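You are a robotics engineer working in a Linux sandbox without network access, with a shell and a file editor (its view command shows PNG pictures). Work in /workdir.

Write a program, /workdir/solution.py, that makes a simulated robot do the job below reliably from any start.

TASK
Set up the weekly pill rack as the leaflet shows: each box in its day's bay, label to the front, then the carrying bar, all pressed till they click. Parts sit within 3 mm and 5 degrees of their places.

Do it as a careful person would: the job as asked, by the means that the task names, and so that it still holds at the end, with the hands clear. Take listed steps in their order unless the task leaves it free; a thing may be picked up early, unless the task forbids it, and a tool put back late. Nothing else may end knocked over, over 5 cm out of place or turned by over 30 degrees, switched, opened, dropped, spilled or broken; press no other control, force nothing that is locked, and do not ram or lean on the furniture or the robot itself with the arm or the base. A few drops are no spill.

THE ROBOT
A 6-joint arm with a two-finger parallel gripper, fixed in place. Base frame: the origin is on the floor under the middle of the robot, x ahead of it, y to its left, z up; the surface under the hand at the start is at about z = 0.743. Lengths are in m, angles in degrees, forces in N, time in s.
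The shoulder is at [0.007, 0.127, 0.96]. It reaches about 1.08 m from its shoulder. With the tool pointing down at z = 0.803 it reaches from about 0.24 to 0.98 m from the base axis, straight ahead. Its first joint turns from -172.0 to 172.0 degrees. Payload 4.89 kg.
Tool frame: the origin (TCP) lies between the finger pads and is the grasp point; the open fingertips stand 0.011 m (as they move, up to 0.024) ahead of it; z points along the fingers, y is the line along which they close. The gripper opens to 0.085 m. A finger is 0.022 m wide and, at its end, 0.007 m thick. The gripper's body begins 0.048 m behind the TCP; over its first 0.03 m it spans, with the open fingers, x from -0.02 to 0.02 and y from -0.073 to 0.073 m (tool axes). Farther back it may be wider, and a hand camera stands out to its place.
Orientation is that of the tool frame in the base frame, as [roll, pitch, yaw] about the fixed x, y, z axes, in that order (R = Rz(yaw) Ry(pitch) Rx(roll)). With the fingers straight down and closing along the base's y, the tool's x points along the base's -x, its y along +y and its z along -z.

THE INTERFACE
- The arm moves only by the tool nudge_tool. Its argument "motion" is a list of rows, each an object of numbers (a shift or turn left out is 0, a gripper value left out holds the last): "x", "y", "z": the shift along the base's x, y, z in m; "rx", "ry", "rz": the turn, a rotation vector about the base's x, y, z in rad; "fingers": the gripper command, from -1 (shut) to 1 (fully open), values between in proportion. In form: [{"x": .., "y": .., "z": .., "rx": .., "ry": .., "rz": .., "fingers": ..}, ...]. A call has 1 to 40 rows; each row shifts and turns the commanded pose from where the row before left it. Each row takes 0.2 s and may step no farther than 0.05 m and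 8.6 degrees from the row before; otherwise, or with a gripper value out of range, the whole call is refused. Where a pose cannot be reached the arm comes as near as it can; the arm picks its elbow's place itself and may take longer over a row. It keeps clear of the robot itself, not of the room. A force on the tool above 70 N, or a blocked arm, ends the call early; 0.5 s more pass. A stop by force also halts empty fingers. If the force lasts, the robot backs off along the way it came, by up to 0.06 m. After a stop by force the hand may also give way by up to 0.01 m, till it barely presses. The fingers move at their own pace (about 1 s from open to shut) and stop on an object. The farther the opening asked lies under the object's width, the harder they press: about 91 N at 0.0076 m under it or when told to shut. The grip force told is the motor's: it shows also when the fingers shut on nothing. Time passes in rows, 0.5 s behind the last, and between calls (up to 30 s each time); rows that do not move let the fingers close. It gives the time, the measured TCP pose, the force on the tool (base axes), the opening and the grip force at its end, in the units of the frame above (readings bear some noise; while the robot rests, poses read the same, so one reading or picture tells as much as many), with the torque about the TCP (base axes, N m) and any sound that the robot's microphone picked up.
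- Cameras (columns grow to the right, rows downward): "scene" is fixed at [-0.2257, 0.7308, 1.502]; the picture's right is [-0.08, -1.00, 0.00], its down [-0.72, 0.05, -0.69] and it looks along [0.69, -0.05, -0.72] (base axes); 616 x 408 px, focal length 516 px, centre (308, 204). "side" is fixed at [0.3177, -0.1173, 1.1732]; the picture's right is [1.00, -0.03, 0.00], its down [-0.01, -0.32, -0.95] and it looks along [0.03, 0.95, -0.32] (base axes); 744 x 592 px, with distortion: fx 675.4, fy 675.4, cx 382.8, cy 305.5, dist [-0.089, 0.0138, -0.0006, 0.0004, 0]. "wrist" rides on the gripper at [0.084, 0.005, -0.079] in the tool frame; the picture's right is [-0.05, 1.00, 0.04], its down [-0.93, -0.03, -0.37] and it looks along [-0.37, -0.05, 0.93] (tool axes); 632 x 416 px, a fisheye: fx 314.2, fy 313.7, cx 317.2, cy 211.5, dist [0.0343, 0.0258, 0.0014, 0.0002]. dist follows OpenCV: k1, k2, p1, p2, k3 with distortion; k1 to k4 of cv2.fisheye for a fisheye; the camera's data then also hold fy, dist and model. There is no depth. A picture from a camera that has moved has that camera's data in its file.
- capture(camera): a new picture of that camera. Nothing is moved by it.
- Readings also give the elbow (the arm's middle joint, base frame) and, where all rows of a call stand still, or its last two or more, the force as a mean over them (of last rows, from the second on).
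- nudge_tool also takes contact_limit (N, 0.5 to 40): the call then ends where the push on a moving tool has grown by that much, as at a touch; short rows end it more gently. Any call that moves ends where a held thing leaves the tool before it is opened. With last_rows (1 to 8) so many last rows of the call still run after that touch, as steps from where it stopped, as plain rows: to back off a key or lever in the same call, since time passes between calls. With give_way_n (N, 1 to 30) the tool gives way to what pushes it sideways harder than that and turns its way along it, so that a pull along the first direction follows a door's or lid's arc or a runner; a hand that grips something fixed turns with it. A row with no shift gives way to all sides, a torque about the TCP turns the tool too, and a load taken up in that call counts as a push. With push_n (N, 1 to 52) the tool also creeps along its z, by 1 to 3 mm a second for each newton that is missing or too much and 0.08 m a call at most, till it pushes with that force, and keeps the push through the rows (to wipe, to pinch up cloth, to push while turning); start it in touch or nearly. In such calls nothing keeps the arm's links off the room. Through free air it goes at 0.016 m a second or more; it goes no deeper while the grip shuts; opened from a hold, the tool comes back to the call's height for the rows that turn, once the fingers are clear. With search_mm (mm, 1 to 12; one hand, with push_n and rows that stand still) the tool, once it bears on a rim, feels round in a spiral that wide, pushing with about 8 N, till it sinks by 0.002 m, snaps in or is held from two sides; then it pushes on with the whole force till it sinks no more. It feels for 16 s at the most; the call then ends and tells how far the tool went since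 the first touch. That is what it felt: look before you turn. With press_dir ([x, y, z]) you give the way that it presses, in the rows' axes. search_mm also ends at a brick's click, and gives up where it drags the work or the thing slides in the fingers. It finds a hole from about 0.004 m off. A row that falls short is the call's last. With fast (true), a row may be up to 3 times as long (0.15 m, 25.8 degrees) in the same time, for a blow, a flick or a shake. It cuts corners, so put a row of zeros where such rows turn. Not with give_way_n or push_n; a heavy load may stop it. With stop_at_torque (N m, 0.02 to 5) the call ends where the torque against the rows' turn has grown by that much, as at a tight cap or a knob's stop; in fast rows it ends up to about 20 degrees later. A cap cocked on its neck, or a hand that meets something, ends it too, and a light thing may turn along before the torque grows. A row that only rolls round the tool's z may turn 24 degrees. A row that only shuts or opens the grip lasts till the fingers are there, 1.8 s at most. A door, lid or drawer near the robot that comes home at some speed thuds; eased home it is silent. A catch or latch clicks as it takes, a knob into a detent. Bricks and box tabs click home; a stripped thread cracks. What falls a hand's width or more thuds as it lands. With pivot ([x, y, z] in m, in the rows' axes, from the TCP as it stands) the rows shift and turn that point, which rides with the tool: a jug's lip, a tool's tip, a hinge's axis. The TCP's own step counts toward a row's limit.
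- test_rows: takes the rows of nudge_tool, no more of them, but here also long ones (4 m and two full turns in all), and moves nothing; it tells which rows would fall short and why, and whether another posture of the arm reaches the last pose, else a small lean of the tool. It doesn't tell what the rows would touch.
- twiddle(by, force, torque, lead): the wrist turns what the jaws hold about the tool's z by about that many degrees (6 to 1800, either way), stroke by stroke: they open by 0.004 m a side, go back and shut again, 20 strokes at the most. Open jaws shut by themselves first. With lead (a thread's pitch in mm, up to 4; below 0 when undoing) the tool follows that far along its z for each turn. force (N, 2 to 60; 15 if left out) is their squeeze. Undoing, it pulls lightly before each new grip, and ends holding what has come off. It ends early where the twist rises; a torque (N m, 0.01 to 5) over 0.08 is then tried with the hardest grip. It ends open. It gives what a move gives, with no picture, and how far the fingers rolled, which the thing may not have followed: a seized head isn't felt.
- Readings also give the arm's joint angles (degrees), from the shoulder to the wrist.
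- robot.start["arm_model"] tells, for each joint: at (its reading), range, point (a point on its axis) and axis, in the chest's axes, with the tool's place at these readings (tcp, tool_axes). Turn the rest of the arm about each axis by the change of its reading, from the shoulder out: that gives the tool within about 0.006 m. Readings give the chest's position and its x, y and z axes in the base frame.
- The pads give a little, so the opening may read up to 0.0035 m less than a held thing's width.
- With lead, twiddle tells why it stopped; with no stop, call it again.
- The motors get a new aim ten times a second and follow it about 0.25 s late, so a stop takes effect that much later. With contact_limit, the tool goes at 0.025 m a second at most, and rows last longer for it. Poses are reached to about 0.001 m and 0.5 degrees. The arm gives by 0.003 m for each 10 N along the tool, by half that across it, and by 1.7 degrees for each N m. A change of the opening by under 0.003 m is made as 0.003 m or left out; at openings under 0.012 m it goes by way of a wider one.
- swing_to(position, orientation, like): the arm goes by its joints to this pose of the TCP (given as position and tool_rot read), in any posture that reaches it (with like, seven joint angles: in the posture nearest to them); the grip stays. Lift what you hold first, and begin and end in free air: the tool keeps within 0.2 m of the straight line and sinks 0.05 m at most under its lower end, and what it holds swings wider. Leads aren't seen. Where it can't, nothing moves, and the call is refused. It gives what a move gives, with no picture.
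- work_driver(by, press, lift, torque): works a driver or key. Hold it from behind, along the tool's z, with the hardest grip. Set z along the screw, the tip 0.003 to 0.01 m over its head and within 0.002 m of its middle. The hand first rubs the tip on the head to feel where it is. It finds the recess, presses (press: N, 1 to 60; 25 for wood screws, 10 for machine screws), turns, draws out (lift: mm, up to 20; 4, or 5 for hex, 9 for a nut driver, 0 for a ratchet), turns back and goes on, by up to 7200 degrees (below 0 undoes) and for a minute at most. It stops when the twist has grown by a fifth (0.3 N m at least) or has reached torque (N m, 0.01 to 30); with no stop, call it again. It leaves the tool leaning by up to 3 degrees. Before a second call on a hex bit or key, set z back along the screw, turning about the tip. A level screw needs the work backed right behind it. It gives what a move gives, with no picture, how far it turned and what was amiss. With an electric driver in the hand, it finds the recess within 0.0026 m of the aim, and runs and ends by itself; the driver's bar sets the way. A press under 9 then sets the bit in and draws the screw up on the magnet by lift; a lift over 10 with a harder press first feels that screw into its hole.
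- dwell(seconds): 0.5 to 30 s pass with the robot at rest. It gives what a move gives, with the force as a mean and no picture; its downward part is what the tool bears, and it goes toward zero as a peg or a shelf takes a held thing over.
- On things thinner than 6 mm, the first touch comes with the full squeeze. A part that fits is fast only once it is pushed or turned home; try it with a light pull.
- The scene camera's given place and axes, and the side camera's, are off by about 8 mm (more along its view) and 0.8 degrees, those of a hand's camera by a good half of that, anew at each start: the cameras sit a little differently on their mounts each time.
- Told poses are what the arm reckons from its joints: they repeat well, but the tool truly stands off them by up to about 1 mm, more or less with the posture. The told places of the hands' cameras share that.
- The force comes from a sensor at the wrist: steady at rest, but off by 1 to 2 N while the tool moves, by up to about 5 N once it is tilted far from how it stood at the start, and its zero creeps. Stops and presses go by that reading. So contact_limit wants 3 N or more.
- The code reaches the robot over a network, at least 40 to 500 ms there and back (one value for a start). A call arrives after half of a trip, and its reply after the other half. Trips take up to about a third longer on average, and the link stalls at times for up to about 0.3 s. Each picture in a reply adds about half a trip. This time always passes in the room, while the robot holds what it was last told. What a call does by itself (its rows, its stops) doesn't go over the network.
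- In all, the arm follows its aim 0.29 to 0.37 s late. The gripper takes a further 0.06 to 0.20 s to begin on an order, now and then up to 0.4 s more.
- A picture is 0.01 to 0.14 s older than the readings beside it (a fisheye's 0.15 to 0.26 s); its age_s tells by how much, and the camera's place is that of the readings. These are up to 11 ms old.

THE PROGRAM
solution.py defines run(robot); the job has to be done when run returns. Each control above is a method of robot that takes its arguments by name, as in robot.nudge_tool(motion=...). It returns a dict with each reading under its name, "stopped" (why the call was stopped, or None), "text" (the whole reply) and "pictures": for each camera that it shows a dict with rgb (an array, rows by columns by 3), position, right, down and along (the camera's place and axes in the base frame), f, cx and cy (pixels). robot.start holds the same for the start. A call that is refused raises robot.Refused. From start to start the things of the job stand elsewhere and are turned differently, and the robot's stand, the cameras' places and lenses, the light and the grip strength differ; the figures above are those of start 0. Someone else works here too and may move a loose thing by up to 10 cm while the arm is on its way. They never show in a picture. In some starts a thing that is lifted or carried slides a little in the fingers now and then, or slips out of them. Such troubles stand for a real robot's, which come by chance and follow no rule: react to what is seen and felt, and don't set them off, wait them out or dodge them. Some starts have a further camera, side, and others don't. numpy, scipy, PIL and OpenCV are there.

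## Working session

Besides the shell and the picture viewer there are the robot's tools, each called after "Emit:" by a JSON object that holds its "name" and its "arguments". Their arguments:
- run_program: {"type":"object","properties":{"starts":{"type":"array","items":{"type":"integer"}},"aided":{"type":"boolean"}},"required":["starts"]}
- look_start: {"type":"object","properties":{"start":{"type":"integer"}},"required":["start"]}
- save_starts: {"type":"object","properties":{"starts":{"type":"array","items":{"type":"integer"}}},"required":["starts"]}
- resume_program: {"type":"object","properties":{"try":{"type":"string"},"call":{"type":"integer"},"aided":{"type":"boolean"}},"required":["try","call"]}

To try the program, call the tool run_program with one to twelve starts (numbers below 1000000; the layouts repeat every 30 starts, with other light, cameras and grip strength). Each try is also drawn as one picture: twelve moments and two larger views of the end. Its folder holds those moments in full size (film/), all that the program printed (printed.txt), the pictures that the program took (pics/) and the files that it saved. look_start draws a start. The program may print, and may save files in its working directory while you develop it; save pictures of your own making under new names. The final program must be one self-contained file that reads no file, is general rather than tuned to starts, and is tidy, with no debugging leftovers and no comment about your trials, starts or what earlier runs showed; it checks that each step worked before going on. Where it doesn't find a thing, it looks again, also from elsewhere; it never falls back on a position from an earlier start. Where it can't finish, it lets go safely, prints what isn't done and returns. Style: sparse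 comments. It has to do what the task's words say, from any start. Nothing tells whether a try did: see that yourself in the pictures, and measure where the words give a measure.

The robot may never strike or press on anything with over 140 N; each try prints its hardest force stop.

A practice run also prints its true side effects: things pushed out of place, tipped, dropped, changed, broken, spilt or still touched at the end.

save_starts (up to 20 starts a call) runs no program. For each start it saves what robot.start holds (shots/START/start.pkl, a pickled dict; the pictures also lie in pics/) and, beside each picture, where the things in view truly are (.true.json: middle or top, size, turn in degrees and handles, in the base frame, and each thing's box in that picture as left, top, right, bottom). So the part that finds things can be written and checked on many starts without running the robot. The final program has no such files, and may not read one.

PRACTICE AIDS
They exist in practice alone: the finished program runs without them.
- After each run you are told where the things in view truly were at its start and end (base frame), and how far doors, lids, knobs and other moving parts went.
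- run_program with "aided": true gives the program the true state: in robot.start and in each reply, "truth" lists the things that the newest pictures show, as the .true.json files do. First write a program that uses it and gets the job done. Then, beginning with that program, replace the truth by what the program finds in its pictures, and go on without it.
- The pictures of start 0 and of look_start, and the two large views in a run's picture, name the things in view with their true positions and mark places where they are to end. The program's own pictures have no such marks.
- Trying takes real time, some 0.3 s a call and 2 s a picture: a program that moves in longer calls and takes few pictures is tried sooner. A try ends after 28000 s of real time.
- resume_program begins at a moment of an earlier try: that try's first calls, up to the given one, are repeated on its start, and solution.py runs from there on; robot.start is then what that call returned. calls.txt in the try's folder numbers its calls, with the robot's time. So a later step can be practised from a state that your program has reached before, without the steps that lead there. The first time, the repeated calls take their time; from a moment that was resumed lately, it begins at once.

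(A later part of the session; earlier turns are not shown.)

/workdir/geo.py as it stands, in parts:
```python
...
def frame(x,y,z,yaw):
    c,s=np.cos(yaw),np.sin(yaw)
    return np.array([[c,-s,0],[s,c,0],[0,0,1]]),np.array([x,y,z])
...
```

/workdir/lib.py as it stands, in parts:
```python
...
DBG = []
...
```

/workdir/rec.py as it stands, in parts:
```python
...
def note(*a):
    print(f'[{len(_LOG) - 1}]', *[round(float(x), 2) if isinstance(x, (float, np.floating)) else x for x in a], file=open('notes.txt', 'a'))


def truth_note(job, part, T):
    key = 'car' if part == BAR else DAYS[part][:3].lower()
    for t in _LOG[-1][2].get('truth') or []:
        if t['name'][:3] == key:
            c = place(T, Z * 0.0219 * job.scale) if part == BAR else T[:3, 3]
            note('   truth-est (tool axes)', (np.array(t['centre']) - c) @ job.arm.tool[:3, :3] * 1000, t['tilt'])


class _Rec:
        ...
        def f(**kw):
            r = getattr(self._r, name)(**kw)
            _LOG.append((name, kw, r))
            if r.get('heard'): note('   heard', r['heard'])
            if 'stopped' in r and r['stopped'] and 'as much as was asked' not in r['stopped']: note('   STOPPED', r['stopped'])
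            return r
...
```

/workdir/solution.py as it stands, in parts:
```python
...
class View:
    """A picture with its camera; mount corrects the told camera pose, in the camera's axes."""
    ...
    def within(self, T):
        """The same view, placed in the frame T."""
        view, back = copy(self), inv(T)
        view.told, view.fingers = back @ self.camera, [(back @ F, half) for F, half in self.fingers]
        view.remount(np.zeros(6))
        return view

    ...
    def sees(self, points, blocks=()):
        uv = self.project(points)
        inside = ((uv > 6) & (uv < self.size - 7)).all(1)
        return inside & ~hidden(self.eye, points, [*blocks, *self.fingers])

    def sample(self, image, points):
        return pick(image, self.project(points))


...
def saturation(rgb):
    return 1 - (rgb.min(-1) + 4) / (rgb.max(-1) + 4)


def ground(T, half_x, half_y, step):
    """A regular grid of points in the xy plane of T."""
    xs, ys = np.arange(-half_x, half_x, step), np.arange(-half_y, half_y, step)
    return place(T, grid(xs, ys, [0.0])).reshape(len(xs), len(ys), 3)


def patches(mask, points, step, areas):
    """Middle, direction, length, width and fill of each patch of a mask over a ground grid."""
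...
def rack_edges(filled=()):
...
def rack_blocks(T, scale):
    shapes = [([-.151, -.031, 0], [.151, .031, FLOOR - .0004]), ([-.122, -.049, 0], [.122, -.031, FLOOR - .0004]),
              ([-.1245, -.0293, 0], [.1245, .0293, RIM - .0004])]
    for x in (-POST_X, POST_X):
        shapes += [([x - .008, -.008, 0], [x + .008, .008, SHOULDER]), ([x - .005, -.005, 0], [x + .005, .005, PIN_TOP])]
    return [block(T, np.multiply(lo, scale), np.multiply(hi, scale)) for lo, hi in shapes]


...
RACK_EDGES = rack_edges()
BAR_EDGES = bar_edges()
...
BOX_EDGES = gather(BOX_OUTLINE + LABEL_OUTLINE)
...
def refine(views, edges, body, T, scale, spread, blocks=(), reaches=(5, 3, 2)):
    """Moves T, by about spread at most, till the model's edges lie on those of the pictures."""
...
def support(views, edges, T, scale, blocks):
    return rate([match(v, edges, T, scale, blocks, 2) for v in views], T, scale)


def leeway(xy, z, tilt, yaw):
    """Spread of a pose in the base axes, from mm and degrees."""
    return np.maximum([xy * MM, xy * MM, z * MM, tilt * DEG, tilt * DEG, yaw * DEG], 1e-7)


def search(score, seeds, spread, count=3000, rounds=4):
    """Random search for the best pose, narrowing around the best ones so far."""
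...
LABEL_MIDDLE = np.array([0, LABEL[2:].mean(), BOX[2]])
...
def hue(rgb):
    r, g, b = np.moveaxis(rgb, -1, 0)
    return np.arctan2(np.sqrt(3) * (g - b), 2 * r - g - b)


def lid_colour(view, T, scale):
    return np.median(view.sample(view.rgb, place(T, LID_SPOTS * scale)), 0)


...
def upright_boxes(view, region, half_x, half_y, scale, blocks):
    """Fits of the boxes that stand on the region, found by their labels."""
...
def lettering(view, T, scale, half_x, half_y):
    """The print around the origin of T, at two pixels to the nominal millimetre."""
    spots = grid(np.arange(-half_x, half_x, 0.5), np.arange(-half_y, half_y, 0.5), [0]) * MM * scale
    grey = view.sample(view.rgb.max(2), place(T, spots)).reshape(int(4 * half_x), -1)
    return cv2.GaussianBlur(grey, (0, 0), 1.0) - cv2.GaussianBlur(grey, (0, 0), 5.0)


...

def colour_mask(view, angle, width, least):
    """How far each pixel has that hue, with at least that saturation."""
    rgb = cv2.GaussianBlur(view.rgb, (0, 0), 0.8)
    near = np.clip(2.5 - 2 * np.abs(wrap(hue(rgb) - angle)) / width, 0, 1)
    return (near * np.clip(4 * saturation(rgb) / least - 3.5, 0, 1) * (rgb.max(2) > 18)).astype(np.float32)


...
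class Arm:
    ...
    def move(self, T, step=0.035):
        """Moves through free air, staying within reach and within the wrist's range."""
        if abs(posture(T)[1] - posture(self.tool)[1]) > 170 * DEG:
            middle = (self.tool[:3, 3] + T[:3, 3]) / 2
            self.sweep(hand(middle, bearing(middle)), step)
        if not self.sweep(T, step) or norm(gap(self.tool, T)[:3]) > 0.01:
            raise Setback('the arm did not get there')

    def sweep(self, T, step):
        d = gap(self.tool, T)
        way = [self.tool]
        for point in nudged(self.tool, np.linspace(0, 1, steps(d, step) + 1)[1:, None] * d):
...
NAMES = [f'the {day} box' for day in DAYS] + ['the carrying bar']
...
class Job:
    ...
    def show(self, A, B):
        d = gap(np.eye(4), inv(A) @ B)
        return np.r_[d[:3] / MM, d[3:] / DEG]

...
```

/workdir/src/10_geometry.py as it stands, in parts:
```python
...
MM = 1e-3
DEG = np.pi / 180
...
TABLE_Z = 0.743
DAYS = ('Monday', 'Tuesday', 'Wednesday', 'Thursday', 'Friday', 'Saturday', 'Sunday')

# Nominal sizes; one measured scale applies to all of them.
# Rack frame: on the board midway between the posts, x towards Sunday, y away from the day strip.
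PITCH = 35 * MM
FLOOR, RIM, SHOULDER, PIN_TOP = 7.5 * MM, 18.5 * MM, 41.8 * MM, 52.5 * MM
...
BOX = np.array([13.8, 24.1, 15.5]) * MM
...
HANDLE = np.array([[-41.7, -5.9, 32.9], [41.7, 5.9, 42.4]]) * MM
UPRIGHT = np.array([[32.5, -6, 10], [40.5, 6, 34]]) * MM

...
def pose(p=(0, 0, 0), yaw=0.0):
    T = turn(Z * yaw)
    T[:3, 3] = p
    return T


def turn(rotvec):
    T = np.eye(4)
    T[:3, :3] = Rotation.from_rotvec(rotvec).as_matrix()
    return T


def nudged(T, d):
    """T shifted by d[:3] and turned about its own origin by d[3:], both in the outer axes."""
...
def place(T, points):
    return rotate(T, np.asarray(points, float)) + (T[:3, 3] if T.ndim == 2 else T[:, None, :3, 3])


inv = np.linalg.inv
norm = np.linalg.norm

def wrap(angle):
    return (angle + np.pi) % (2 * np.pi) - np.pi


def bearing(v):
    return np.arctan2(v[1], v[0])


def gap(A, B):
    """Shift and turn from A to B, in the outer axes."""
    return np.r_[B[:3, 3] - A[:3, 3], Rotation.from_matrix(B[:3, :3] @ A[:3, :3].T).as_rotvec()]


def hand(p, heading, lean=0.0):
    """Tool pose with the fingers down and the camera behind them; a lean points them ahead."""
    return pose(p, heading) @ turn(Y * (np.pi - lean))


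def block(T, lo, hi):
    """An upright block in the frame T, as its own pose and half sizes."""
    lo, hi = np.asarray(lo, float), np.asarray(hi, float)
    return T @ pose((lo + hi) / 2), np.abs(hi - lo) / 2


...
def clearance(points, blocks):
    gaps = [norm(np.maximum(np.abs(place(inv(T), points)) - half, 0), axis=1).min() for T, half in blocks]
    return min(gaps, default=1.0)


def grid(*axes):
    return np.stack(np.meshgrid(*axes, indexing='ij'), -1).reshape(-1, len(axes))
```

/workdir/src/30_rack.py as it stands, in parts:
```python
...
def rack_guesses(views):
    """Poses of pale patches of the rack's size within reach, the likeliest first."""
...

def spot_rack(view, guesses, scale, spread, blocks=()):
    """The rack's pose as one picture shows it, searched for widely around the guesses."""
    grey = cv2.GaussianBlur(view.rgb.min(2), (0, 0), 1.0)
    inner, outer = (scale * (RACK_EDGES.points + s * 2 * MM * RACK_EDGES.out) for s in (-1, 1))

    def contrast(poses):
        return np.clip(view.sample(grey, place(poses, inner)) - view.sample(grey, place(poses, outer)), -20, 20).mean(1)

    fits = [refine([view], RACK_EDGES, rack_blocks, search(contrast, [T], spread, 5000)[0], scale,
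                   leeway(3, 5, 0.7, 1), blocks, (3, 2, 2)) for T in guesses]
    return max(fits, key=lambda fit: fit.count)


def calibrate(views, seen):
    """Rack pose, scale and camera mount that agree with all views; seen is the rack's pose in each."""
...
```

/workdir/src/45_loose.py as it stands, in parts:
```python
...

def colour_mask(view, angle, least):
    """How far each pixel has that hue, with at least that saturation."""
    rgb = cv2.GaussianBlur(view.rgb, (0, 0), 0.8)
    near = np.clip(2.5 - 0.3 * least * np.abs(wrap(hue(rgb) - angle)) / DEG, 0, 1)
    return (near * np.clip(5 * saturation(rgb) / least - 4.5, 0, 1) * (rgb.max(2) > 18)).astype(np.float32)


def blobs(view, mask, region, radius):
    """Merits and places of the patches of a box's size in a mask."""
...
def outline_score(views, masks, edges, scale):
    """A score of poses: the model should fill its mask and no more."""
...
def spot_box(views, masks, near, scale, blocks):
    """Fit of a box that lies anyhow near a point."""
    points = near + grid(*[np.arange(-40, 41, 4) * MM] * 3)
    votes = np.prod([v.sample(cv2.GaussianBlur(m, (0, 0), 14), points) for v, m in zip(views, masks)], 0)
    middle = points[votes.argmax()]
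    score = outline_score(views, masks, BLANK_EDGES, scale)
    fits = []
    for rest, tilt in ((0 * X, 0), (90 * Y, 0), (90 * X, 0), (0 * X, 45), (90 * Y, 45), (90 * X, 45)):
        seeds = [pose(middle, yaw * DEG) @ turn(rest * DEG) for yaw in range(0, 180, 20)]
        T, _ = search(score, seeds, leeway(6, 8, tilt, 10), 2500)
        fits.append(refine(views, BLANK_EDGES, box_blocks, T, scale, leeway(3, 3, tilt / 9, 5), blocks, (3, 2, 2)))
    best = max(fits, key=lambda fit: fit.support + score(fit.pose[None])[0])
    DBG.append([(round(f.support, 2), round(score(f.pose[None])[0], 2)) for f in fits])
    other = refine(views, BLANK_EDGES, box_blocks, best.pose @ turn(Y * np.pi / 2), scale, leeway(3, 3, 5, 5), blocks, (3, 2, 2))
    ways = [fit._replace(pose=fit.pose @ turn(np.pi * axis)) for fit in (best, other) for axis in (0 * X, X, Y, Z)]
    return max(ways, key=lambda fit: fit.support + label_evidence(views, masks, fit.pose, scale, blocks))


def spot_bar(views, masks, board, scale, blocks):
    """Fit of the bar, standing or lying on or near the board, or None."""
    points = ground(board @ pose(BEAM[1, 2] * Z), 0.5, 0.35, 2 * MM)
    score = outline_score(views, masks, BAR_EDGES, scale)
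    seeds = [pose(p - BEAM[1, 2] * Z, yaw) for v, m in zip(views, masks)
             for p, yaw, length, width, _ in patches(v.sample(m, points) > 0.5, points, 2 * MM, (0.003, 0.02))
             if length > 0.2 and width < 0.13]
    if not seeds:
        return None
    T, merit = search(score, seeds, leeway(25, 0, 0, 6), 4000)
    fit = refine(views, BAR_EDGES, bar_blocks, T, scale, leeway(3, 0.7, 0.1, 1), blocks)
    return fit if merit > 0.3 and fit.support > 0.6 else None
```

```bash
cd /workdir && python3 - <<'EOF'
p='src/30_rack.py'; s=open(p).read()
s=s.replace('''def spot_rack(view, guesses, scale, spread, blocks=()):
    """The rack's pose as one picture shows it, searched for widely around the guesses."""
    grey = cv2.GaussianBlur(view.rgb.min(2), (0, 0), 1.0)
    inner, outer = (scale * (RACK_EDGES.points + s * 2 * MM * RACK_EDGES.out) for s in (-1, 1))
''','''def spot_rack(view, guess, spread):
    """Fit of the empty rack in one picture, searched for widely around the guess."""
    grey = cv2.GaussianBlur(view.rgb.min(2), (0, 0), 1.0)
    inner, outer = (RACK_EDGES.points + s * 2 * MM * RACK_EDGES.out for s in (-1, 1))
''')
s=s.replace('''    fits = [refine([view], RACK_EDGES, rack_blocks, search(contrast, [T], spread, 5000)[0], scale,
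                   leeway(3, 5, 0.7, 1), blocks, (3, 2, 2)) for T in guesses]
    return max(fits, key=lambda fit: fit.count)
''','''    T, _ = search(contrast, [guess], spread, 5000)
    return refine([view], RACK_EDGES, rack_blocks, T, 1.0, leeway(3, 5, 0.7, 1), reaches=(3, 2, 2))


def rack_in(views):
    """Rough pose of the empty rack, with its day strip to the front, or None."""
    fits = [(spot_rack(view, guess @ pose(0.009 * Y), leeway(18, 25, 0, 3)), view)
            for guess, view in product(rack_guesses(views)[:5], views) if view.sees(guess[None, :3, 3]).all()]
    fit, view = max(fits, key=lambda pair: pair[0].count, default=(None, None))
    if fit is None or fit.count < 130:
        return None
    strip = grid(np.linspace(-0.11, 0.11, 40), [-0.041], [FLOOR])
    return max((fit.pose, fit.pose @ pose(yaw=np.pi)), key=lambda T: view.sample(view.rgb, place(T, strip)).mean())


def top_picture(view, T, half_x, half_y):
    return cv2.GaussianBlur(view.sample(view.rgb, ground(T, half_x, half_y, 2 * MM)), (0, 0), 1.0)


def find_again(view, portrait, region, radius):
    """The pose in the region at which the view looks most like an earlier top picture."""
    found = []
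    for yaw in np.arange(-90, 91, 2) * DEG:
        T = region @ pose(yaw=yaw)
        likeness = cv2.matchTemplate(top_picture(view, T, radius, radius), portrait, cv2.TM_CCOEFF_NORMED)
        corner = np.unravel_index(likeness.argmax(), likeness.shape)
        found.append((likeness.max(), T @ pose([*((2 * np.array(corner) + portrait.shape[:2]) * MM - radius), 0])))
    return max(found, key=lambda pair: pair[0])[1]
''')
open(p,'w').write(s)

p='src/45_loose.py'; s=open(p).read()
s=s.replace("def colour_mask(view, angle, least):","def colour_mask(view, angle, width, least):")
s=s.replace("2.5 - 0.3 * least * np.abs(wrap(hue(rgb) - angle)) / DEG","2.5 - 2 * np.abs(wrap(hue(rgb) - angle)) / width")
s=s.replace("    DBG.append([(round(f.support, 2), round(score(f.pose[None])[0], 2)) for f in fits])\n","")
a=s.index('def spot_bar')
s=s[:a]+'''def streaks(view, mask, region):
    """Poses of the patches of the bar's size in a mask."""
    points = ground(region, 0.5, 0.4, 2 * MM)
    return [pose(p, yaw) for p, yaw, length, width, _ in patches(view.sample(mask, points) > 0.5, points, 2 * MM, (0.0025, 0.02))
            if length > 0.2 and width < 0.13]


def spot_bar(views, masks, near, scale, blocks):
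    """Fit of the bar, standing, lying or leaning along the x axis of a pose."""
    score = outline_score([v.within(near) for v in views], masks, BAR_EDGES, scale)
    fits = []
    for roll, tilt in product((0, 90, -90), (0, 1)):
        spread = np.array([0.025, 0.025, 0.035, tilt * 45 * DEG, tilt * 12 * DEG, 6 * DEG])
        T, _ = search(score, [turn(roll * DEG * X)], spread, 4000 + 4000 * tilt, 5)
        fits.append(refine(views, BAR_EDGES, bar_blocks, near @ T, scale, leeway(3, 3, 3 * tilt, 1), blocks))
    return max(fits, key=lambda fit: fit.support + score(inv(near) @ fit.pose[None])[0])


'''
open(p,'w').write(s)
EOF
cat > src/60_arm.py <<'EOF'
# ---------------------------------------------------------------- the arm

class Setback(Exception):
    """A step did not work out."""


def fingertip(opening):
    """How far the fingertips stand ahead of the TCP."""
    return np.sqrt(0.057 ** 2 - (opening / 2 - 0.00625) ** 2) - 0.033


def posture(T):
    """For a tool pose: how much reach the arm has to spare, and the roll of its last joint."""
    wrist = place(T, -0.242 * Z) - [0.06, 0, 0.96]
    angle = bearing(wrist) - np.arcsin(0.134 / max(norm(wrist[:2]), 0.134))
    side = np.array([-np.sin(angle), np.cos(angle), 0])
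    link = unit(np.cross(T[:3, 2], side))
    return 0.81 - norm(wrist - 0.1 * link - 0.134 * side), bearing(-link @ T[:3, :3])


def reachable(T):
    spare, roll = posture(T)
    return spare > 0 and abs(roll) < 135 * DEG


def tipped(T, angle, direction):
    """T tipped about its origin, so that the fingers point towards that direction."""
    return nudged(T, np.r_[0, 0, 0, angle * unit(np.cross(direction, Z))])


def way_up(T):
    """The steepest way out along the finger pads."""
    return unit(Z - T[2, 1] * T[:3, 1])


def steps(d, step):
    return int(np.clip(np.ceil(max(norm(d[:3]) / step, norm(d[3:]) / 0.14)), 1, 36))


def row(d):
    return dict(zip(('x', 'y', 'z', 'rx', 'ry', 'rz'), map(float, d)))


class Arm:
    def __init__(self, robot):
        self.robot = robot
        self.mount, self.balance = np.zeros(6), 1.0
        self.holding = False
        self.clicks = 0
        self.read(robot.start)
        self.camera = inv(self.tool) @ View(robot.start['pictures']['wrist']).told

    def read(self, reply):
        self.tool = pose(reply['position'])
        self.tool[:3, :3] = Rotation.from_euler('xyz', reply['tool_rot'], degrees=True).as_matrix()
        self.opening, self.squeeze, self.force = reply['gripper_width'], reply['grasp_force'], np.array(reply['force'])
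        self.clicks += any(word in str(reply.get('heard')) for word in ('snap', 'click'))

    def nudge(self, rows, **options):
        """Runs the rows and tells whether they ran to their end."""
        reply = self.robot.nudge_tool(motion=rows, **options)
        self.read(reply)
        if self.holding and self.squeeze < 3:
            self.holding = False
            raise Setback('it slipped out of the fingers')
        return not reply['stopped']

    def shift(self, d, step=0.015, **options):
        count = steps(d, step)
        return self.nudge([row(d / count)] * count + [{}] * 2, **options)

    def sweep(self, T, step):
        """Moves straight to T, but draws in where that would overstretch the arm."""
        d = gap(self.tool, T)
        way = [self.tool]
        for point in nudged(self.tool, np.linspace(0, 1, steps(d, step) + 1)[1:, None] * d):
            way.append(nudged(point, unit(point[:3, 3] * [1, 1, 0]) * min(posture(point)[0] + 0.003, 0)))
        return self.nudge([row(gap(a, b)) for a, b in zip(way, way[1:])] + [{}] * 3)

    def move(self, T, step=0.035):
        """Moves through free air; wide turns pass with the camera on the robot's side."""
        if abs(posture(T)[1] - posture(self.tool)[1]) > 120 * DEG:
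            middle = (self.tool[:3, 3] + T[:3, 3]) / 2
            self.move(hand(middle, bearing(middle)), step) if abs(posture(self.tool)[1]) > 30 * DEG else None
        if not self.sweep(T, step) or norm(gap(self.tool, T)[:3]) > 0.01 or norm(gap(self.tool, T)[3:]) > 0.05:
            raise Setback('the arm did not get there')

    def settle(self, T):
        for _ in range(4):
            d = gap(self.tool, T)
            if norm(d[:2]) < 0.4 * MM and abs(d[2]) < MM and abs(d[5]) < 0.2 * DEG:
                break
            self.shift(d)

    def feel(self, T, limit=4):
        """Moves slowly and tells whether something was touched on the way."""
        return not self.shift(gap(self.tool, T), 0.004, contact_limit=limit)

    def unload(self):
        """Takes the spring out of the arm after a push."""
        for _ in range(3):
            if self.force[2] > 6:
                self.shift(Z * (self.force[2] - 2) * 0.45 * MM, 0.005)

    def rise(self, height):
        for _ in range(3):
            if self.tool[2, 3] < height - 3 * MM:
                self.sweep(nudged(self.tool, Z * (height - self.tool[2, 3])), 0.015)

    def open(self, width):
        self.holding = False
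        self.nudge([{'fingers': float(np.clip(width / 0.0425 - 1, -1, 1))}, {}])

    def grasp(self, width):
        self.open(width - 4.5 * MM)
        if self.squeeze < 8 or abs(self.opening - width) > 4 * MM:
            self.open(max(self.opening, width) + 0.008)
            raise Setback('the fingers did not get hold of it')
        self.holding = True

    def look(self):
        picture = self.robot.capture(camera='wrist')['pictures']['wrist']
        return View(picture, self.mount, self.tool, self.opening, self.balance)

    def look_at(self, target, heading, distance, lean=0.0):
        for more in np.arange(0, 41, 4) * DEG:
            T = tipped(hand(np.zeros(3), heading, lean), more, target)
            T = nudged(T, target - place(T @ self.camera, np.array([0, -0.17, 0.985]) * distance))
            T[2, 3] = max(T[2, 3], target[2] + 0.085)
            if posture(T)[0] > 0.005:
                break
        self.move(T)
        return self.look()

    def hull(self, width, slack):
        """Points on the opened fingers, the gripper, the camera and the wrist, in the tool frame."""
        y = (width + slack) / 2
        side = np.r_[grid(np.linspace(-.011, .011, 5), [y - slack / 3, y + .007], np.linspace(-.015, fingertip(width), 8)),
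                     grid([-.011, 0, .011], [y + .014], [-.015]),
                     grid(np.linspace(-.02, .02, 5), [y, y + .011, y + .022], [-.028]),
                     grid(np.linspace(-.02, .02, 5), np.linspace(0, y / 2 + .052, 8), [-.048]),
                     grid([-.065, -.04], [0, .04], [-.078, -.12]), grid([-.05, .05], [.05], [-.2, -.31])]
        return np.r_[side, side * [1, -1, 1], self.camera[:3, 3] + grid([-.03, 0, .03], [-.03, 0, .03], [-.03, .01])]


EOF
python3 - <<'EOF'
p='/workdir/src/60_arm.py'; s=open(p).read()
s=s.replace('''        if abs(posture(T)[1] - posture(self.tool)[1]) > 120 * DEG:
            middle = (self.tool[:3, 3] + T[:3, 3]) / 2
            self.move(hand(middle, bearing(middle)), step) if abs(posture(self.tool)[1]) > 30 * DEG else None
        if not self.sweep(T, step) or norm(gap(self.tool, T)[:3]) > 0.01 or norm(gap(self.tool, T)[3:]) > 0.05:
            raise Setback('the arm did not get there')
''','''        middle = (self.tool[:3, 3] + T[:3, 3]) / 2
        wide = abs(posture(T)[1] - posture(self.tool)[1]) > 120 * DEG
        for goal in [hand(middle, bearing(middle))] * int(wide) + [T]:
            if not self.sweep(goal, step):
                raise Setback('the arm was stopped on its way')
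        if norm(gap(self.tool, T)[:3]) > 0.01 or norm(gap(self.tool, T)[3:]) > 3 * DEG:
            raise Setback('the arm cannot reach that far')
''')
open(p,'w').write(s)
p='/workdir/src/10_geometry.py'; s=open(p).read()
s=s.replace('''def wrap(angle):''','''def unit(v):
    return v / norm(v)


def wrap(angle):''')
open(p,'w').write(s)
EOF
cat > /workdir/src/65_grips.py <<'EOF'
# ---------------------------------------------------------------- grips

# aside: how the tool is turned to set the part down for a new grip; None if it goes straight to its seat.
Grip = namedtuple('Grip', 'tool width slack aside')


def model(part):
    return (BAR_EDGES, bar_blocks) if part == BAR else (BOX_EDGES, box_blocks)


def lowest(blocks):
    return min(T[2, 3] - np.abs(T[2, :3]) @ half for T, half in blocks)


def pinches(part, T, scale):
    """Tool poses that take the part by two faces, each with its width and its cost."""
    if part == BAR:
        T, widths, depths = T @ pose(HANDLE.mean(0) * scale), {1: 12.8, 2: 10.8}, (20, 12, 6, 3)
    else:
        widths, depths = {0: 28.5, 1: 49.3, 2: 31.2}, (2, -0.5, -4, -8, -12)
    for (axis, width), sign, lean, depth in product(widths.items(), (1, -1), range(-50, 41, 5), depths):
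        y, width = sign * T[:3, axis], width * MM * scale
        if abs(y[2]) < 0.72:
            G, x = pose(T[:3, 3]), unit(np.cross(Z, y))
            G[:3, :3] = np.c_[x, y, np.cross(x, y)]
            G = G @ turn(-lean * DEG * Y) @ pose((depth * MM - fingertip(width)) * Z)
            if part == BAR or np.abs(G[:3, 2] @ T[:3, :3]).dot(BOX) + depth * MM > 7 * MM:
                yield G, width, 0.005 * abs(lean) + 0.03 * abs(depth - (20 if part == BAR else -0.5))


def restings(part, held, rack):
    """Turns of the tool in which the held part can be set down, with the cost of how it comes to lie."""
    ahead = bearing(rack[:3, 1])
    headings, leans = ((ahead - np.pi / 2, ahead + np.pi / 2), range(-65, 1, 5)) if part == BAR else ((ahead,), range(-50, 21, 5))
    for heading, lean in product(headings, leans):
        T = tipped(hand(np.zeros(3), heading), lean * DEG, rack[:3, 1])
        if part == BAR:
            T = T @ turn(Y * np.arctan(held[2, 0] / held[0, 0]))
        up = (T @ held)[2, :3]
        face = np.abs(up).argmax()
        tilt = np.arccos(min(abs(up[face]), 1))
        if tilt < 27 * DEG:
            yield T, (2, 2.2, 2 - 2 * np.sign(up[2]))[face] + 2 * tilt + 0.003 * abs(lean)


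EOF
cat > /workdir/src/70_job.py <<'EOF'
# ---------------------------------------------------------------- keeping track of the things

class Scene:
    """What is known of the rack and the parts, and the looks that renew it."""

    def __init__(self, arm):
        self.arm = arm
        self.rack, self.scale = None, 1.0
        self.strip, self.portrait = [], None
        self.hues = HUES.copy()
        self.parts = {}
        self.seated = set()

    @property
    def ahead(self):
        return bearing(self.rack[:3, 1])

    @property
    def level(self):
        return self.rack[2, 3]

    def seat(self, part):
        return self.rack @ pose(self.scale * (SHOULDER * Z if part == BAR else (part - 3) * PITCH * X + (FLOOR + BOX[2]) * Z))

    def in_seat(self, part, T):
        d = gap(self.seat(part), T @ pose(yaw=np.pi * (part == BAR and T[:3, 0] @ self.rack[:3, 0] < 0)))
        return norm(d[:2]) < 3 * MM and abs(d[2]) < 4 * MM and norm(d[3:]) < 5 * DEG

    def loaded_rack(self, T, scale):
        return rack_blocks(T, scale) + [b for part in self.seated for b in model(part)[1](T @ inv(self.rack) @ self.seat(part), scale)]

    def blocks(self, without=None):
        loose = [b for part, T in self.parts.items() if part != without for b in model(part)[1](T, self.scale)]
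        return self.loaded_rack(self.rack, self.scale) + loose

    def mask(self, view, part):
        return colour_mask(view, self.hues[part], HUE_WIDTHS[part], SATURATIONS[part])

    def find_rack(self):
        arm = self.arm
        for direction in (None, 0, 30, 60, 90, 60, 30, 0, -30, -60, -90):
            if direction is None:
                T = rack_in([View(picture) for picture in arm.robot.start['pictures'].values()])
            else:
                view = arm.look_at(place(pose(yaw=direction * DEG), [0.7, 0, TABLE_Z]), direction * DEG, 0.47)
                T = rack_in([view, View(arm.robot.capture(camera='scene')['pictures']['scene'])])
            if T is not None:
                T = rack_in([arm.look_at(np.r_[T[:2, 3], TABLE_Z], bearing(T[:3, 3]), 0.42)])
            if T is not None and self.measure_rack(T):
                return
            arm.rise(TABLE_Z + 0.33)
        raise Setback('the rack is nowhere to be seen')

    def measure_rack(self, T):
        """Views the rack from all sides, for its pose and size and the camera's true mount."""
        views, seen = [], []
        for x, heading, distance, lean in ((0, 90, .26, 0), (0, 90, .2, 30), (-.03, 0, .2, 25), (0, 0, .2, -15),
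                                           (0, 180, .2, -15), (.03, 180, .2, 25), (0, 90, .2, 0)):
            T = pose(T[:3, 3], bearing(T[:3, 0]))
            views.append(self.arm.look_at(place(T, [x, 0, RIM]), bearing(T[:3, 0]) + heading * DEG, distance, lean * DEG))
            fit = spot_rack(views[-1], T, leeway(20, 20, 0, 1.5))
            if not seen and fit.support < 0.6:
                return False
            seen.append(fit.pose)
            T = seen[0]
        fit, scale, mount = calibrate(views, seen)
        note('rack', fit.support, scale * 100, mount * 1000)
        if fit.support < 0.85:
            return False
        self.rack, self.scale, self.arm.mount = fit.pose, scale, mount
        board = place(self.rack, grid(np.linspace(-0.1, 0.1, 40), [0.045, 0.055], [0]))
        grey = np.median(views[0].sample(views[0].rgb, board), 0)
        self.arm.balance = grey.mean() / grey
        self.portrait = top_picture(views[-1], self.rack @ pose(RIM * Z), 0.16, 0.056)
        self.strip = [lettering(views[-1], self.rack @ pose(scale * np.array([(day - 3) * PITCH, -0.0408, FLOOR])), scale, 17, 8)
                      for day in range(7)]
        return True

    def fit_rack(self, view, T, blocks=()):
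        fit = refine([view], rack_edges(self.seated), self.loaded_rack, T, self.scale, leeway(3, 0, 0, 1.5), blocks, (7, 4, 3, 2))
        note('  rack fit', fit.support, fit.count, show(self.rack, fit.pose))
        return fit

    def check_rack(self):
        """Renews the rack's pose; if it has been moved, looks for it from higher up."""
        T = self.rack
        for side in (0, 0.1, -0.1, None):
            view = self.arm.look_at(place(T, RIM * Z), bearing(T[:3, 1]), 0.2)
            fit = self.fit_rack(view, T)
            if fit.support > 0.6:
                self.rack = fit.pose
                self.portrait = top_picture(view, self.rack @ pose(RIM * Z), 0.16, 0.056)
                return view
            if side is not None:
                view = self.arm.look_at(place(self.rack, side * X), self.ahead, 0.42)
                T = find_again(view, self.portrait, self.rack @ pose(RIM * Z), 0.32) @ pose(-RIM * Z)
        raise Setback('the rack is no longer to be seen')

    def day_scores(self, view, T):
        """How well a box's print matches each day on the strip, less a penalty for a wrong colour."""
        label = lettering(view, T @ pose(LABEL_MIDDLE * self.scale), 0.78 * self.scale, 14, 6)
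        text = np.array([cv2.matchTemplate(day, label, cv2.TM_CCOEFF_NORMED).max() for day in self.strip])
        return text - np.clip(np.abs(wrap(hue(lid_colour(view, T, self.scale)) - HUES[:7])) - 12 * DEG, 0, 0.3)

    def sight(self, p, distance, radius):
        """Looks at a place and notes the upright boxes around it."""
        view = self.arm.look_at(p, self.ahead, distance)
        found = {}
        for fit in upright_boxes(view, pose([*p[:2], self.level]), radius, radius, self.scale, self.loaded_rack(self.rack, self.scale)):
            scores = self.day_scores(view, fit.pose)
            day = int(scores.argmax())
            note('  day', day, np.sort(scores)[::-1][:2], fit.support)
            if scores[day] > 0.4 and day not in self.seated and day not in found:
                found[day] = fit.pose
                self.hues[day] = hue(lid_colour(view, fit.pose, self.scale))
        self.parts.update(found)
        return view, found

    def survey(self):
        for x in (0.22, 0, -0.22):
            if x:
                self.sight(place(self.rack, [x, 0.04, 0.02]), 0.26, 0.2)
            else:
                self.locate(BAR)

    def leads(self, part, view, p):
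        """Poses in a view that have the part's colour and size, the likeliest first."""
        region = pose([*p[:2], self.level + 0.02])
        if part == BAR:
            return streaks(view, self.mask(view, part), region)
        others = [T[:2, 3] for other, T in {**self.parts, **{i: self.seat(i) for i in self.seated}}.items() if other != part]
        found = [(merit - 0.3 * any(norm(q[:2] - o) < 0.015 for o in others), q)
                 for merit, q in blobs(view, self.mask(view, part), region, 0.25)]
        return [pose(q) for merit, q in sorted(found, key=lambda pair: -pair[0]) if merit > 0.2]

    def examine(self, part, near):
        """Views a part from several sides, for its pose however it lies."""
        if part == BAR:
            across = bearing(near[:3, 1] * np.sign(near[:3, 1] @ self.rack[:3, 1]))
            views = [self.arm.look_at(near[:3, 3], across, 0.22, lean * DEG) for lean in (0, 30)]
            fit = spot_bar(views, [self.mask(v, part) for v in views], near, self.scale, self.blocks(part))
        else:
            views = [self.arm.look_at(near[:3, 3], self.ahead + a * DEG, 0.2, lean * DEG) for a, lean in ((-70, 20), (0, 15), (70, 20))]
            fit = spot_box(views, [self.mask(v, part) for v in views], near[:3, 3], self.scale, self.blocks(part))
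        note(' examined', fit.support, fit.count, place(inv(self.rack), fit.pose[:3, 3]) * 1000, fit.pose[2, :3])
        return views, fit

    def locate(self, part, thorough=True):
        """Finds the part anew, first where it last was, and returns the views that show it."""
        places = list(place(self.rack, np.r_[grid([0, -0.22, 0.22], [0.08], [0.02]), grid([0.3, 0, -0.3], [-0.1], [0.02]),
                                            grid([-0.38, 0, 0.38], [0.03], [0.02])]))
        last = self.parts.pop(part, None)
        if last is not None:
            places.insert(0, np.r_[last[:2, 3], self.level + 0.02])
        for i, p in enumerate(places):
            close = i == 0 and last is not None and not thorough
            view, found = (self.arm.look_at(p, self.ahead, 0.26), {}) if part == BAR else self.sight(p, *((0.19, 0.1) if close else (0.26, 0.2)))
            if close and part in found:
                return [view]
            for near in ([found[part]] if part in found else self.leads(part, view, p)[:2]):
                views, fit = self.examine(part, near)
                if fit.support > 0.55:
                    self.parts[part] = fit.pose
                    return views
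            if part in found:
                return [view]
        raise Setback('it is nowhere to be seen')


# ---------------------------------------------------------------- the job

class Job:
    def __init__(self, robot):
        self.arm = Arm(robot)
        self.scene = Scene(self.arm)
        self.part = self.grip = self.held = self.held_seen = None
        self.unsure = set()

    def spare_place(self, part):
        scene = self.scene
        line = grid(np.linspace(-1, 1, 15) * (0.15 if part == BAR else 0.04), [-0.03, 0, 0.03, 0.06], [0.02])
        spots = [scene.rack @ pose([x, -0.18, 0]) for x in (0, 0.06, -0.06, 0.12, -0.12)]
        return max(spots, key=lambda T: min(clearance(place(T, line), scene.blocks(part)), 0.03))[:3, 3]

    def choose_grip(self, part, to_seat):
        """The easiest grip that has room, or None."""
        scene = self.scene
        T = scene.parts[part]
        floor = min(scene.level, lowest(model(part)[1](T, scene.scale)))
        blocks = scene.blocks(part) + [block(pose(floor * Z), [-2, -2, -1], [2, 2, 0])]
        limit = max(place(inv(scene.rack), T[:3, 3])[1] + 0.085, 0.14)  # keeps the hand off the leaflet
        best, least = None, np.inf
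        for G, width, cost in sorted(pinches(part, T, scene.scale), key=lambda pinch: pinch[2]):
            held = inv(G) @ T
            direct = to_seat and T[2, 2] > np.cos(6 * DEG) and abs(held[1, 1]) > 0.99 and held[2, 2] < -np.cos(11 * DEG)
            cost += 0.02 * abs(posture(G)[1]) + (not direct)
            if cost > least or not reachable(G) or not reachable(nudged(G, 0.07 * Z)):
                continue
            aside, extra = (None, 0) if direct else min(restings(part, held, scene.rack), key=lambda r: r[1], default=(None, np.inf))
            for slack in (13 * MM, 7 * MM):
                hull = place(G, self.arm.hull(width, slack))
                room = clearance(hull, blocks)
                total = cost + extra + 30 * (13 * MM - slack) + 100 * max(4 * MM - room, 0)
                if total < least and room > MM and place(inv(scene.rack), hull)[:, 1].max() < limit:
                    best, least = Grip(G, width, slack, aside), total
        note(' grip', least, *([] if best is None else [best.width * 1000, best.slack * 1000, best.tool[2, :3], best.aside is not None and best.aside[2, :3]]))
        return best

    def pick_up(self, part, grip, views):
        arm, scene = self.arm, self.scene
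        edges, body = model(part)
        T = scene.parts[part]
        arm.open(grip.width + grip.slack)
        arm.move(nudged(grip.tool, 0.068 * way_up(grip.tool)))
        view = arm.look()
        tilt = 0 if np.abs(T[2, :3]).max() > np.cos(0.1 * DEG) else 2
        fit = refine(views + [view], edges, body, T, scene.scale, leeway(3, 3, tilt, 3), scene.blocks(part))
        there = support([view], edges, fit.pose, scene.scale, scene.blocks(part) + body(fit.pose, scene.scale))
        note(' above', fit.support, there.support, there.count, show(T, fit.pose))
        if there.support < 0.5:
            raise Setback('it is no longer where it was seen')
        scene.parts[part] = fit.pose
        truth_note(self, part, fit.pose)
        G = fit.pose @ inv(T) @ grip.tool
        self.unsure.add(part)
        if arm.feel(G):
            raise Setback('the hand met something on its way down')
        arm.settle(G)
        arm.grasp(grip.width)
        self.part, self.grip, self.held = part, grip, inv(G) @ fit.pose
        self.held[[0, 2], 3] = (inv(arm.tool) @ fit.pose)[[0, 2], 3]
        note(' grasped', arm.opening / scene.scale * 1000, arm.squeeze, self.held[:3, 3] * 1000)

    def lift(self):
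        arm, scene = self.arm, self.scene
        bottom = lowest(model(self.part)[1](arm.tool @ self.held, scene.scale))
        arm.rise(arm.tool[2, 3] + max(scene.level + CARRY - bottom, 0))

    def fit_held(self, view, T):
        spread = np.array([4 * MM, 0.5 * MM, 4 * MM, 0.3 * DEG, 5 * DEG, 0.3 * DEG])
        fit = refine([view.within(view.tool)], *model(self.part), T, self.scene.scale, spread, reaches=(10, 5, 3, 2))
        note(' in hand', fit.support, fit.count, gap(T, fit.pose)[:3] / MM, gap(T, fit.pose)[3:] / DEG)
        truth_note(self, self.part, view.tool @ self.held)
        if fit.support < 0.6:
            raise Setback('it does not sit in the fingers as it should')
        return fit.pose

    def check_held(self):
        """Makes sure that the right part is in the fingers, and the right way round."""
        view = self.arm.look()
        self.held_seen = self.fit_held(view, self.held)
        if self.part != BAR:
            scores = self.scene.day_scores(view, view.tool @ self.held_seen)
            note('  held day', scores)
            if scores.argmax() != self.part or scores.max() < 0.4:
                raise Setback('its label does not read right')

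    def follow_slide(self, view):
        """Takes account of any sliding in the fingers; depth is seen less surely than sideways shifts."""
        seen = self.fit_held(view, self.held_seen)
        d = gap(self.held_seen, seen)
        sight = unit(seen[:3, 3] - self.arm.camera[:3, 3])
        if norm(np.cross(d[:3] * [1, 0, 1], sight)) > MM or norm(d[:3]) > 3.5 * MM or abs(d[4]) > 3 * DEG:
            note(' SLID')
            self.held, self.held_seen = nudged(self.held, d * [1, 0, 1, 0, 1, 0]), seen

    def set_aside(self, turned):
        """Sets the held part down on a free place in front of the rack."""
        arm, scene = self.arm, self.scene
        self.lift()
        T = nudged(turned, self.spare_place(self.part) - (turned @ self.held)[:3, 3] * [1, 1, 0])
        T[2, 3] += scene.level - lowest(model(self.part)[1](T @ self.held, scene.scale))
        arm.move(nudged(arm.tool, gap(arm.tool, T)[:3] * [1, 1, 0]), 0.02)
        arm.move(nudged(T, CARRY * Z), 0.02)
        touched = arm.feel(nudged(T, -0.02 * Z))
        note(' set aside', touched, (arm.tool[2, 3] - T[2, 3]) * 1000)
        scene.parts[self.part] = arm.tool @ self.held
        arm.open(arm.opening + 0.02)
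        arm.move(nudged(arm.tool, 0.05 * way_up(arm.tool)), 0.01)
        self.stand_clear()

    def stand_clear(self):
        self.arm.unload()
        self.arm.rise(self.scene.level + 0.13)
        self.arm.open(0.085)

    def tool_at_seat(self, lift):
        seat = self.scene.seat(self.part)
        if self.part == BAR and seat[:3, 0] @ (self.arm.tool @ self.held)[:3, 0] < 0:
            seat = seat @ pose(yaw=np.pi)
        return nudged(seat @ inv(self.held), lift * Z)

    def insert(self):
        arm, scene = self.arm, self.scene
        self.lift()
        arm.move(self.tool_at_seat(CARRY - (SHOULDER if self.part == BAR else FLOOR)), 0.02)
        view = arm.look()
        self.follow_slide(view)
        rack = scene.fit_rack(view, scene.rack, model(self.part)[1](arm.tool @ self.held, scene.scale))
        if rack.support < 0.5 or norm(gap(scene.rack, rack.pose) * [1, 1, 0, 0, 0, 0.1]) > 2 * MM:
            raise Setback('the rack has moved')
        if self.part != BAR:
            if arm.feel(self.tool_at_seat(0.017)):
                raise Setback('something is in the way of the bay')
            self.follow_slide(arm.look())
        arm.settle(self.tool_at_seat(0.017))
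        arm.feel(self.tool_at_seat(-0.005))
        note(' lowered', show(self.tool_at_seat(0), arm.tool), arm.force)
        if arm.tool[2, 3] > self.tool_at_seat(0.005)[2, 3]:
            arm.nudge([{}] * 6, push_n=12, search_mm=4)
            note(' SEARCHED', show(self.tool_at_seat(0), arm.tool), arm.force)
            arm.unload()
            self.follow_slide(arm.look())
            if arm.tool[2, 3] > self.tool_at_seat(0.005)[2, 3]:
                raise Setback('it did not go into its place')
        scene.parts[self.part] = arm.tool @ self.held
        arm.open(arm.opening + 0.012)

    def press(self, part, clicks):
        """Presses on the part with shut fingers, harder and harder till it clicks."""
        arm, scene = self.arm, self.scene
        top = place(scene.seat(part), scene.scale * (BAR_TOP if part == BAR else BOX[2]) * Z)
        home = hand(top + fingertip(0) * Z, scene.ahead)
        arm.rise(home[2, 3] + (0.012 if part == BAR else 0.025))
        arm.open(0.004)
        arm.move(hand(np.r_[top[:2], arm.tool[2, 3]], scene.ahead))
        if not arm.feel(nudged(home, -0.005 * Z)) or arm.tool[2, 3] > home[2, 3] + 0.0055:
            raise Setback('it does not lie in its place')
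        note(' touch', (arm.tool[2, 3] - home[2, 3]) * 1000)
        for force in (15, 25, 35, 45, 52, 52):
            arm.nudge([row(arm.force * [1, 1, 0] * 0.15 * MM)] + [{}] * 6, push_n=force)
            note(' press', force, arm.force, (arm.tool[2, 3] - home[2, 3]) * 1000, arm.clicks - clicks)
            if arm.clicks > clicks:
                break
        self.stand_clear()
        if arm.clicks == clicks:
            raise Setback('it did not click')

    def confirm(self, part):
        scene = self.scene
        others = scene.blocks(part)
        scene.seated.add(part)
        try:
            fit = refine([scene.check_rack()], *model(part), scene.seat(part), scene.scale, leeway(2, 1, 0.5, 2), others)
            note(' seated', fit.support, fit.count, show(scene.seat(part), fit.pose))
            if fit.support < 0.55 or not scene.in_seat(part, fit.pose):
                raise Setback('it is not seen in its place')
        except Setback:
            scene.seated.remove(part)
            raise
        del scene.parts[part]
        self.unsure.discard(part)

    def clear_away(self, part):
        views = self.scene.locate(part)
        grip = self.choose_grip(part, False)
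        if grip is None:
            raise Setback('there is no room for the fingers')
        self.pick_up(part, grip, views)
        self.set_aside(grip.aside)
        self.scene.locate(part)

    def advance(self, part):
        """Takes the part to its seat, or else a step that makes this possible."""
        arm, scene = self.arm, self.scene
        views = scene.locate(part, part == BAR or part in self.unsure)
        grip = self.choose_grip(part, True)
        if grip is None:
            middle = scene.parts[part][None, :3, 3]
            gaps = {other: clearance(middle, model(other)[1](T, scene.scale)) for other, T in scene.parts.items() if other != part}
            if min(gaps.values(), default=1) > 0.07:
                raise Setback('there is no room for the fingers')
            return self.clear_away(min(gaps, key=gaps.get))
        self.pick_up(part, grip, views)
        if grip.aside is not None:
            return self.set_aside(grip.aside)
        self.check_held()
        clicks = arm.clicks
        if scene.in_seat(part, scene.parts[part]) and arm.feel(nudged(arm.tool, 0.008 * Z)):
            arm.open(arm.opening + 0.012)  # it resists a light pull, so it is already fast
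            self.stand_clear()
        else:
            self.insert()
            self.press(part, clicks)
        self.confirm(part)

    def recover(self):
        """Frees the hand after a setback and makes sure of the rack again."""
        arm, scene = self.arm, self.scene
        arm.unload()
        if arm.holding:
            self.set_aside(min(restings(self.part, self.held, scene.rack), key=lambda r: r[1])[0])
        elif self.part in scene.parts:
            scene.parts[self.part] = arm.tool @ self.held
        self.stand_clear()
        scene.check_rack()

    def fit(self, part):
        trouble = None
        for _ in range(ATTEMPTS):
            try:
                if trouble:
                    self.recover()
                trouble = self.part = None
                self.advance(part)
            except (Setback, self.arm.robot.Refused) as setback:
                trouble = setback
                self.unsure.add(part)
                print(f'{NAMES[part]}: {setback}')
                note('SETBACK', setback)
            if part in self.scene.seated:
                return
        self.recover()
        raise Setback(f'{NAMES[part]} could not be fitted')


def run(robot):
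    job = Job(robot)
    try:
        job.scene.find_rack()
        job.scene.survey()
        for part in range(len(NAMES)):
            note(NAMES[part])
            job.fit(part)
    except (Setback, robot.Refused) as setback:
        print(f'Stopped: {setback}')
    left = [name for part, name in enumerate(NAMES) if part not in job.scene.seated]
    print('Not done: ' + ', '.join(left) if left else 'All seven boxes and the carrying bar have clicked home.')
EOF
cd /workdir; python3 - <<'EOF'
p='src/10_geometry.py'; s=open(p).read()
s=s.replace('''
# Nominal sizes;''','''NAMES = [f'{day} box' for day in DAYS] + ['carrying bar']
BAR = 7
ATTEMPTS = 12
CARRY = 0.065  # height of a carried part over the board

# Colours of the parts: hue, its tolerance and the least saturation.
HUES = np.array([3, 28, 50, 116, -142, -81, -16, -150]) * DEG
HUE_WIDTHS = np.array([11, 13, 15, 30, 18, 25, 16, 22]) * DEG
SATURATIONS = (0.5, 0.54, 0.54, 0.25, 0.45, 0.25, 0.2, 0.17)

# Nominal sizes;''')
s=s.replace("UPRIGHT = np","BAR_TOP = 43.7 * MM\nUPRIGHT = np")
open(p,'w').write(s)
p='rec.py'; s=open(p).read()
s=s.replace("job.scale","job.scene.scale")
s=s.replace("def truth_note","""def show(A, B):
    d = gap(np.eye(4), inv(A) @ B)
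    return np.r_[d[:3] / MM, d[3:] / DEG]


def truth_note""")
open(p,'w').write(s)
EOF
cat src/*.py rec.py > solution.py; python3 -m pyflakes solution.py 2>&1 | head; python3 -c "import solution"
```

```text
python3.13: No module named pyflakes
```

Emit:
{"name": "run_program", "arguments": {"starts": [3,21], "aided": true}}

```text
start 3: the program ran to its end; ended at 701 s after 371 calls; force stops 0; side effects: none; picture: runs/010_start3/film.png
truly, at the start (base frame, m): monday pill box middle [0.413, 0.785, 0.754], turned -13.0 degrees; tuesday pill box middle [0.671, 0.332, 0.754], turned -84.0 degrees; wednesday pill box middle [0.774, 0.38, 0.754], turned -36.0 degrees; thursday pill box middle [0.503, 0.749, 0.754], turned -82.0 degrees; friday pill box middle [0.395, 0.677, 0.754], turned 95.0 degrees; saturday pill box middle [0.724, 0.423, 0.754], turned -2.0 degrees; sunday pill box middle [0.32, 0.714, 0.754], turned -89.0 degrees; carrying bar middle [0.626, 0.594, 0.761], turned 137.0 degrees; weighted week rack middle [0.507, 0.519, 0.765], turned -51.0 degrees; grey project board middle [0.553, 0.555, 0.735], turned -51.0 degrees
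truly, at the end (base frame, m): monday pill box middle [0.45, 0.608, 0.762], turned -51.0 degrees; tuesday pill box middle [0.472, 0.581, 0.762], turned -51.0 degrees; wednesday pill box middle [0.494, 0.554, 0.762], turned -51.0 degrees; thursday pill box middle [0.516, 0.526, 0.762], turned -52.0 degrees; friday pill box middle [0.538, 0.499, 0.762], turned -51.0 degrees; saturday pill box middle [0.56, 0.471, 0.762], turned -52.0 degrees; sunday pill box middle [0.582, 0.444, 0.762], turned -52.0 degrees; carrying bar middle [0.516, 0.526, 0.802], turned 129.0 degrees; weighted week rack middle [0.509, 0.521, 0.765], turned -51.0 degrees; grey project board middle [0.554, 0.556, 0.735], turned -51.0 degrees; pill rack leaflet middle [0.777, 0.76, 0.864], turned -43.0 degrees
Tuesday box: it slipped out of the fingers
All seven boxes and the carrying bar have clicked home.

start 21: the program ran to its end; ended at 791 s after 400 calls; force stops 0; side effects: none; picture: runs/010_start21/film.png
truly, at the start (base frame, m): monday pill box middle [0.392, 0.851, 0.757], turned -121.0 degrees; tuesday pill box middle [0.656, 0.463, 0.757], turned 132.0 degrees; wednesday pill box middle [0.3, 0.772, 0.757], turned -84.0 degrees; thursday pill box middle [0.716, 0.548, 0.757], turned 67.0 degrees; friday pill box middle [0.351, 0.92, 0.757], turned -159.0 degrees; saturday pill box middle [0.281, 0.836, 0.757], turned 73.0 degrees; sunday pill box middle [0.662, 0.569, 0.757], turned -34.0 degrees; carrying bar middle [0.555, 0.725, 0.763], turned 135.0 degrees; weighted week rack middle [0.46, 0.648, 0.768], turned -44.0 degrees; grey project board middle [0.497, 0.686, 0.738], turned -44.0 degrees
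truly, at the end (base frame, m): monday pill box middle [0.393, 0.726, 0.765], turned -44.0 degrees; tuesday pill box middle [0.417, 0.702, 0.765], turned -44.0 degrees; wednesday pill box middle [0.442, 0.678, 0.765], turned -44.0 degrees; thursday pill box middle [0.466, 0.654, 0.765], turned -45.0 degrees; friday pill box middle [0.491, 0.63, 0.765], turned -45.0 degrees; saturday pill box middle [0.515, 0.606, 0.765], turned -44.0 degrees; sunday pill box middle [0.54, 0.582, 0.765], turned -45.0 degrees; carrying bar middle [0.466, 0.654, 0.804], turned 136.0 degrees; weighted week rack middle [0.46, 0.647, 0.768], turned -44.0 degrees; grey project board middle [0.497, 0.686, 0.738], turned -44.0 degrees; pill rack leaflet middle [0.688, 0.892, 0.867], turned -40.0 degrees
Wednesday box: it is no longer where it was seen
Thursday box: the hand met something on its way down
Thursday box: the hand met something on its way down
Thursday box: the hand met something on its way down
Thursday box: the hand met something on its way down
All seven boxes and the carrying bar have clicked home.
```

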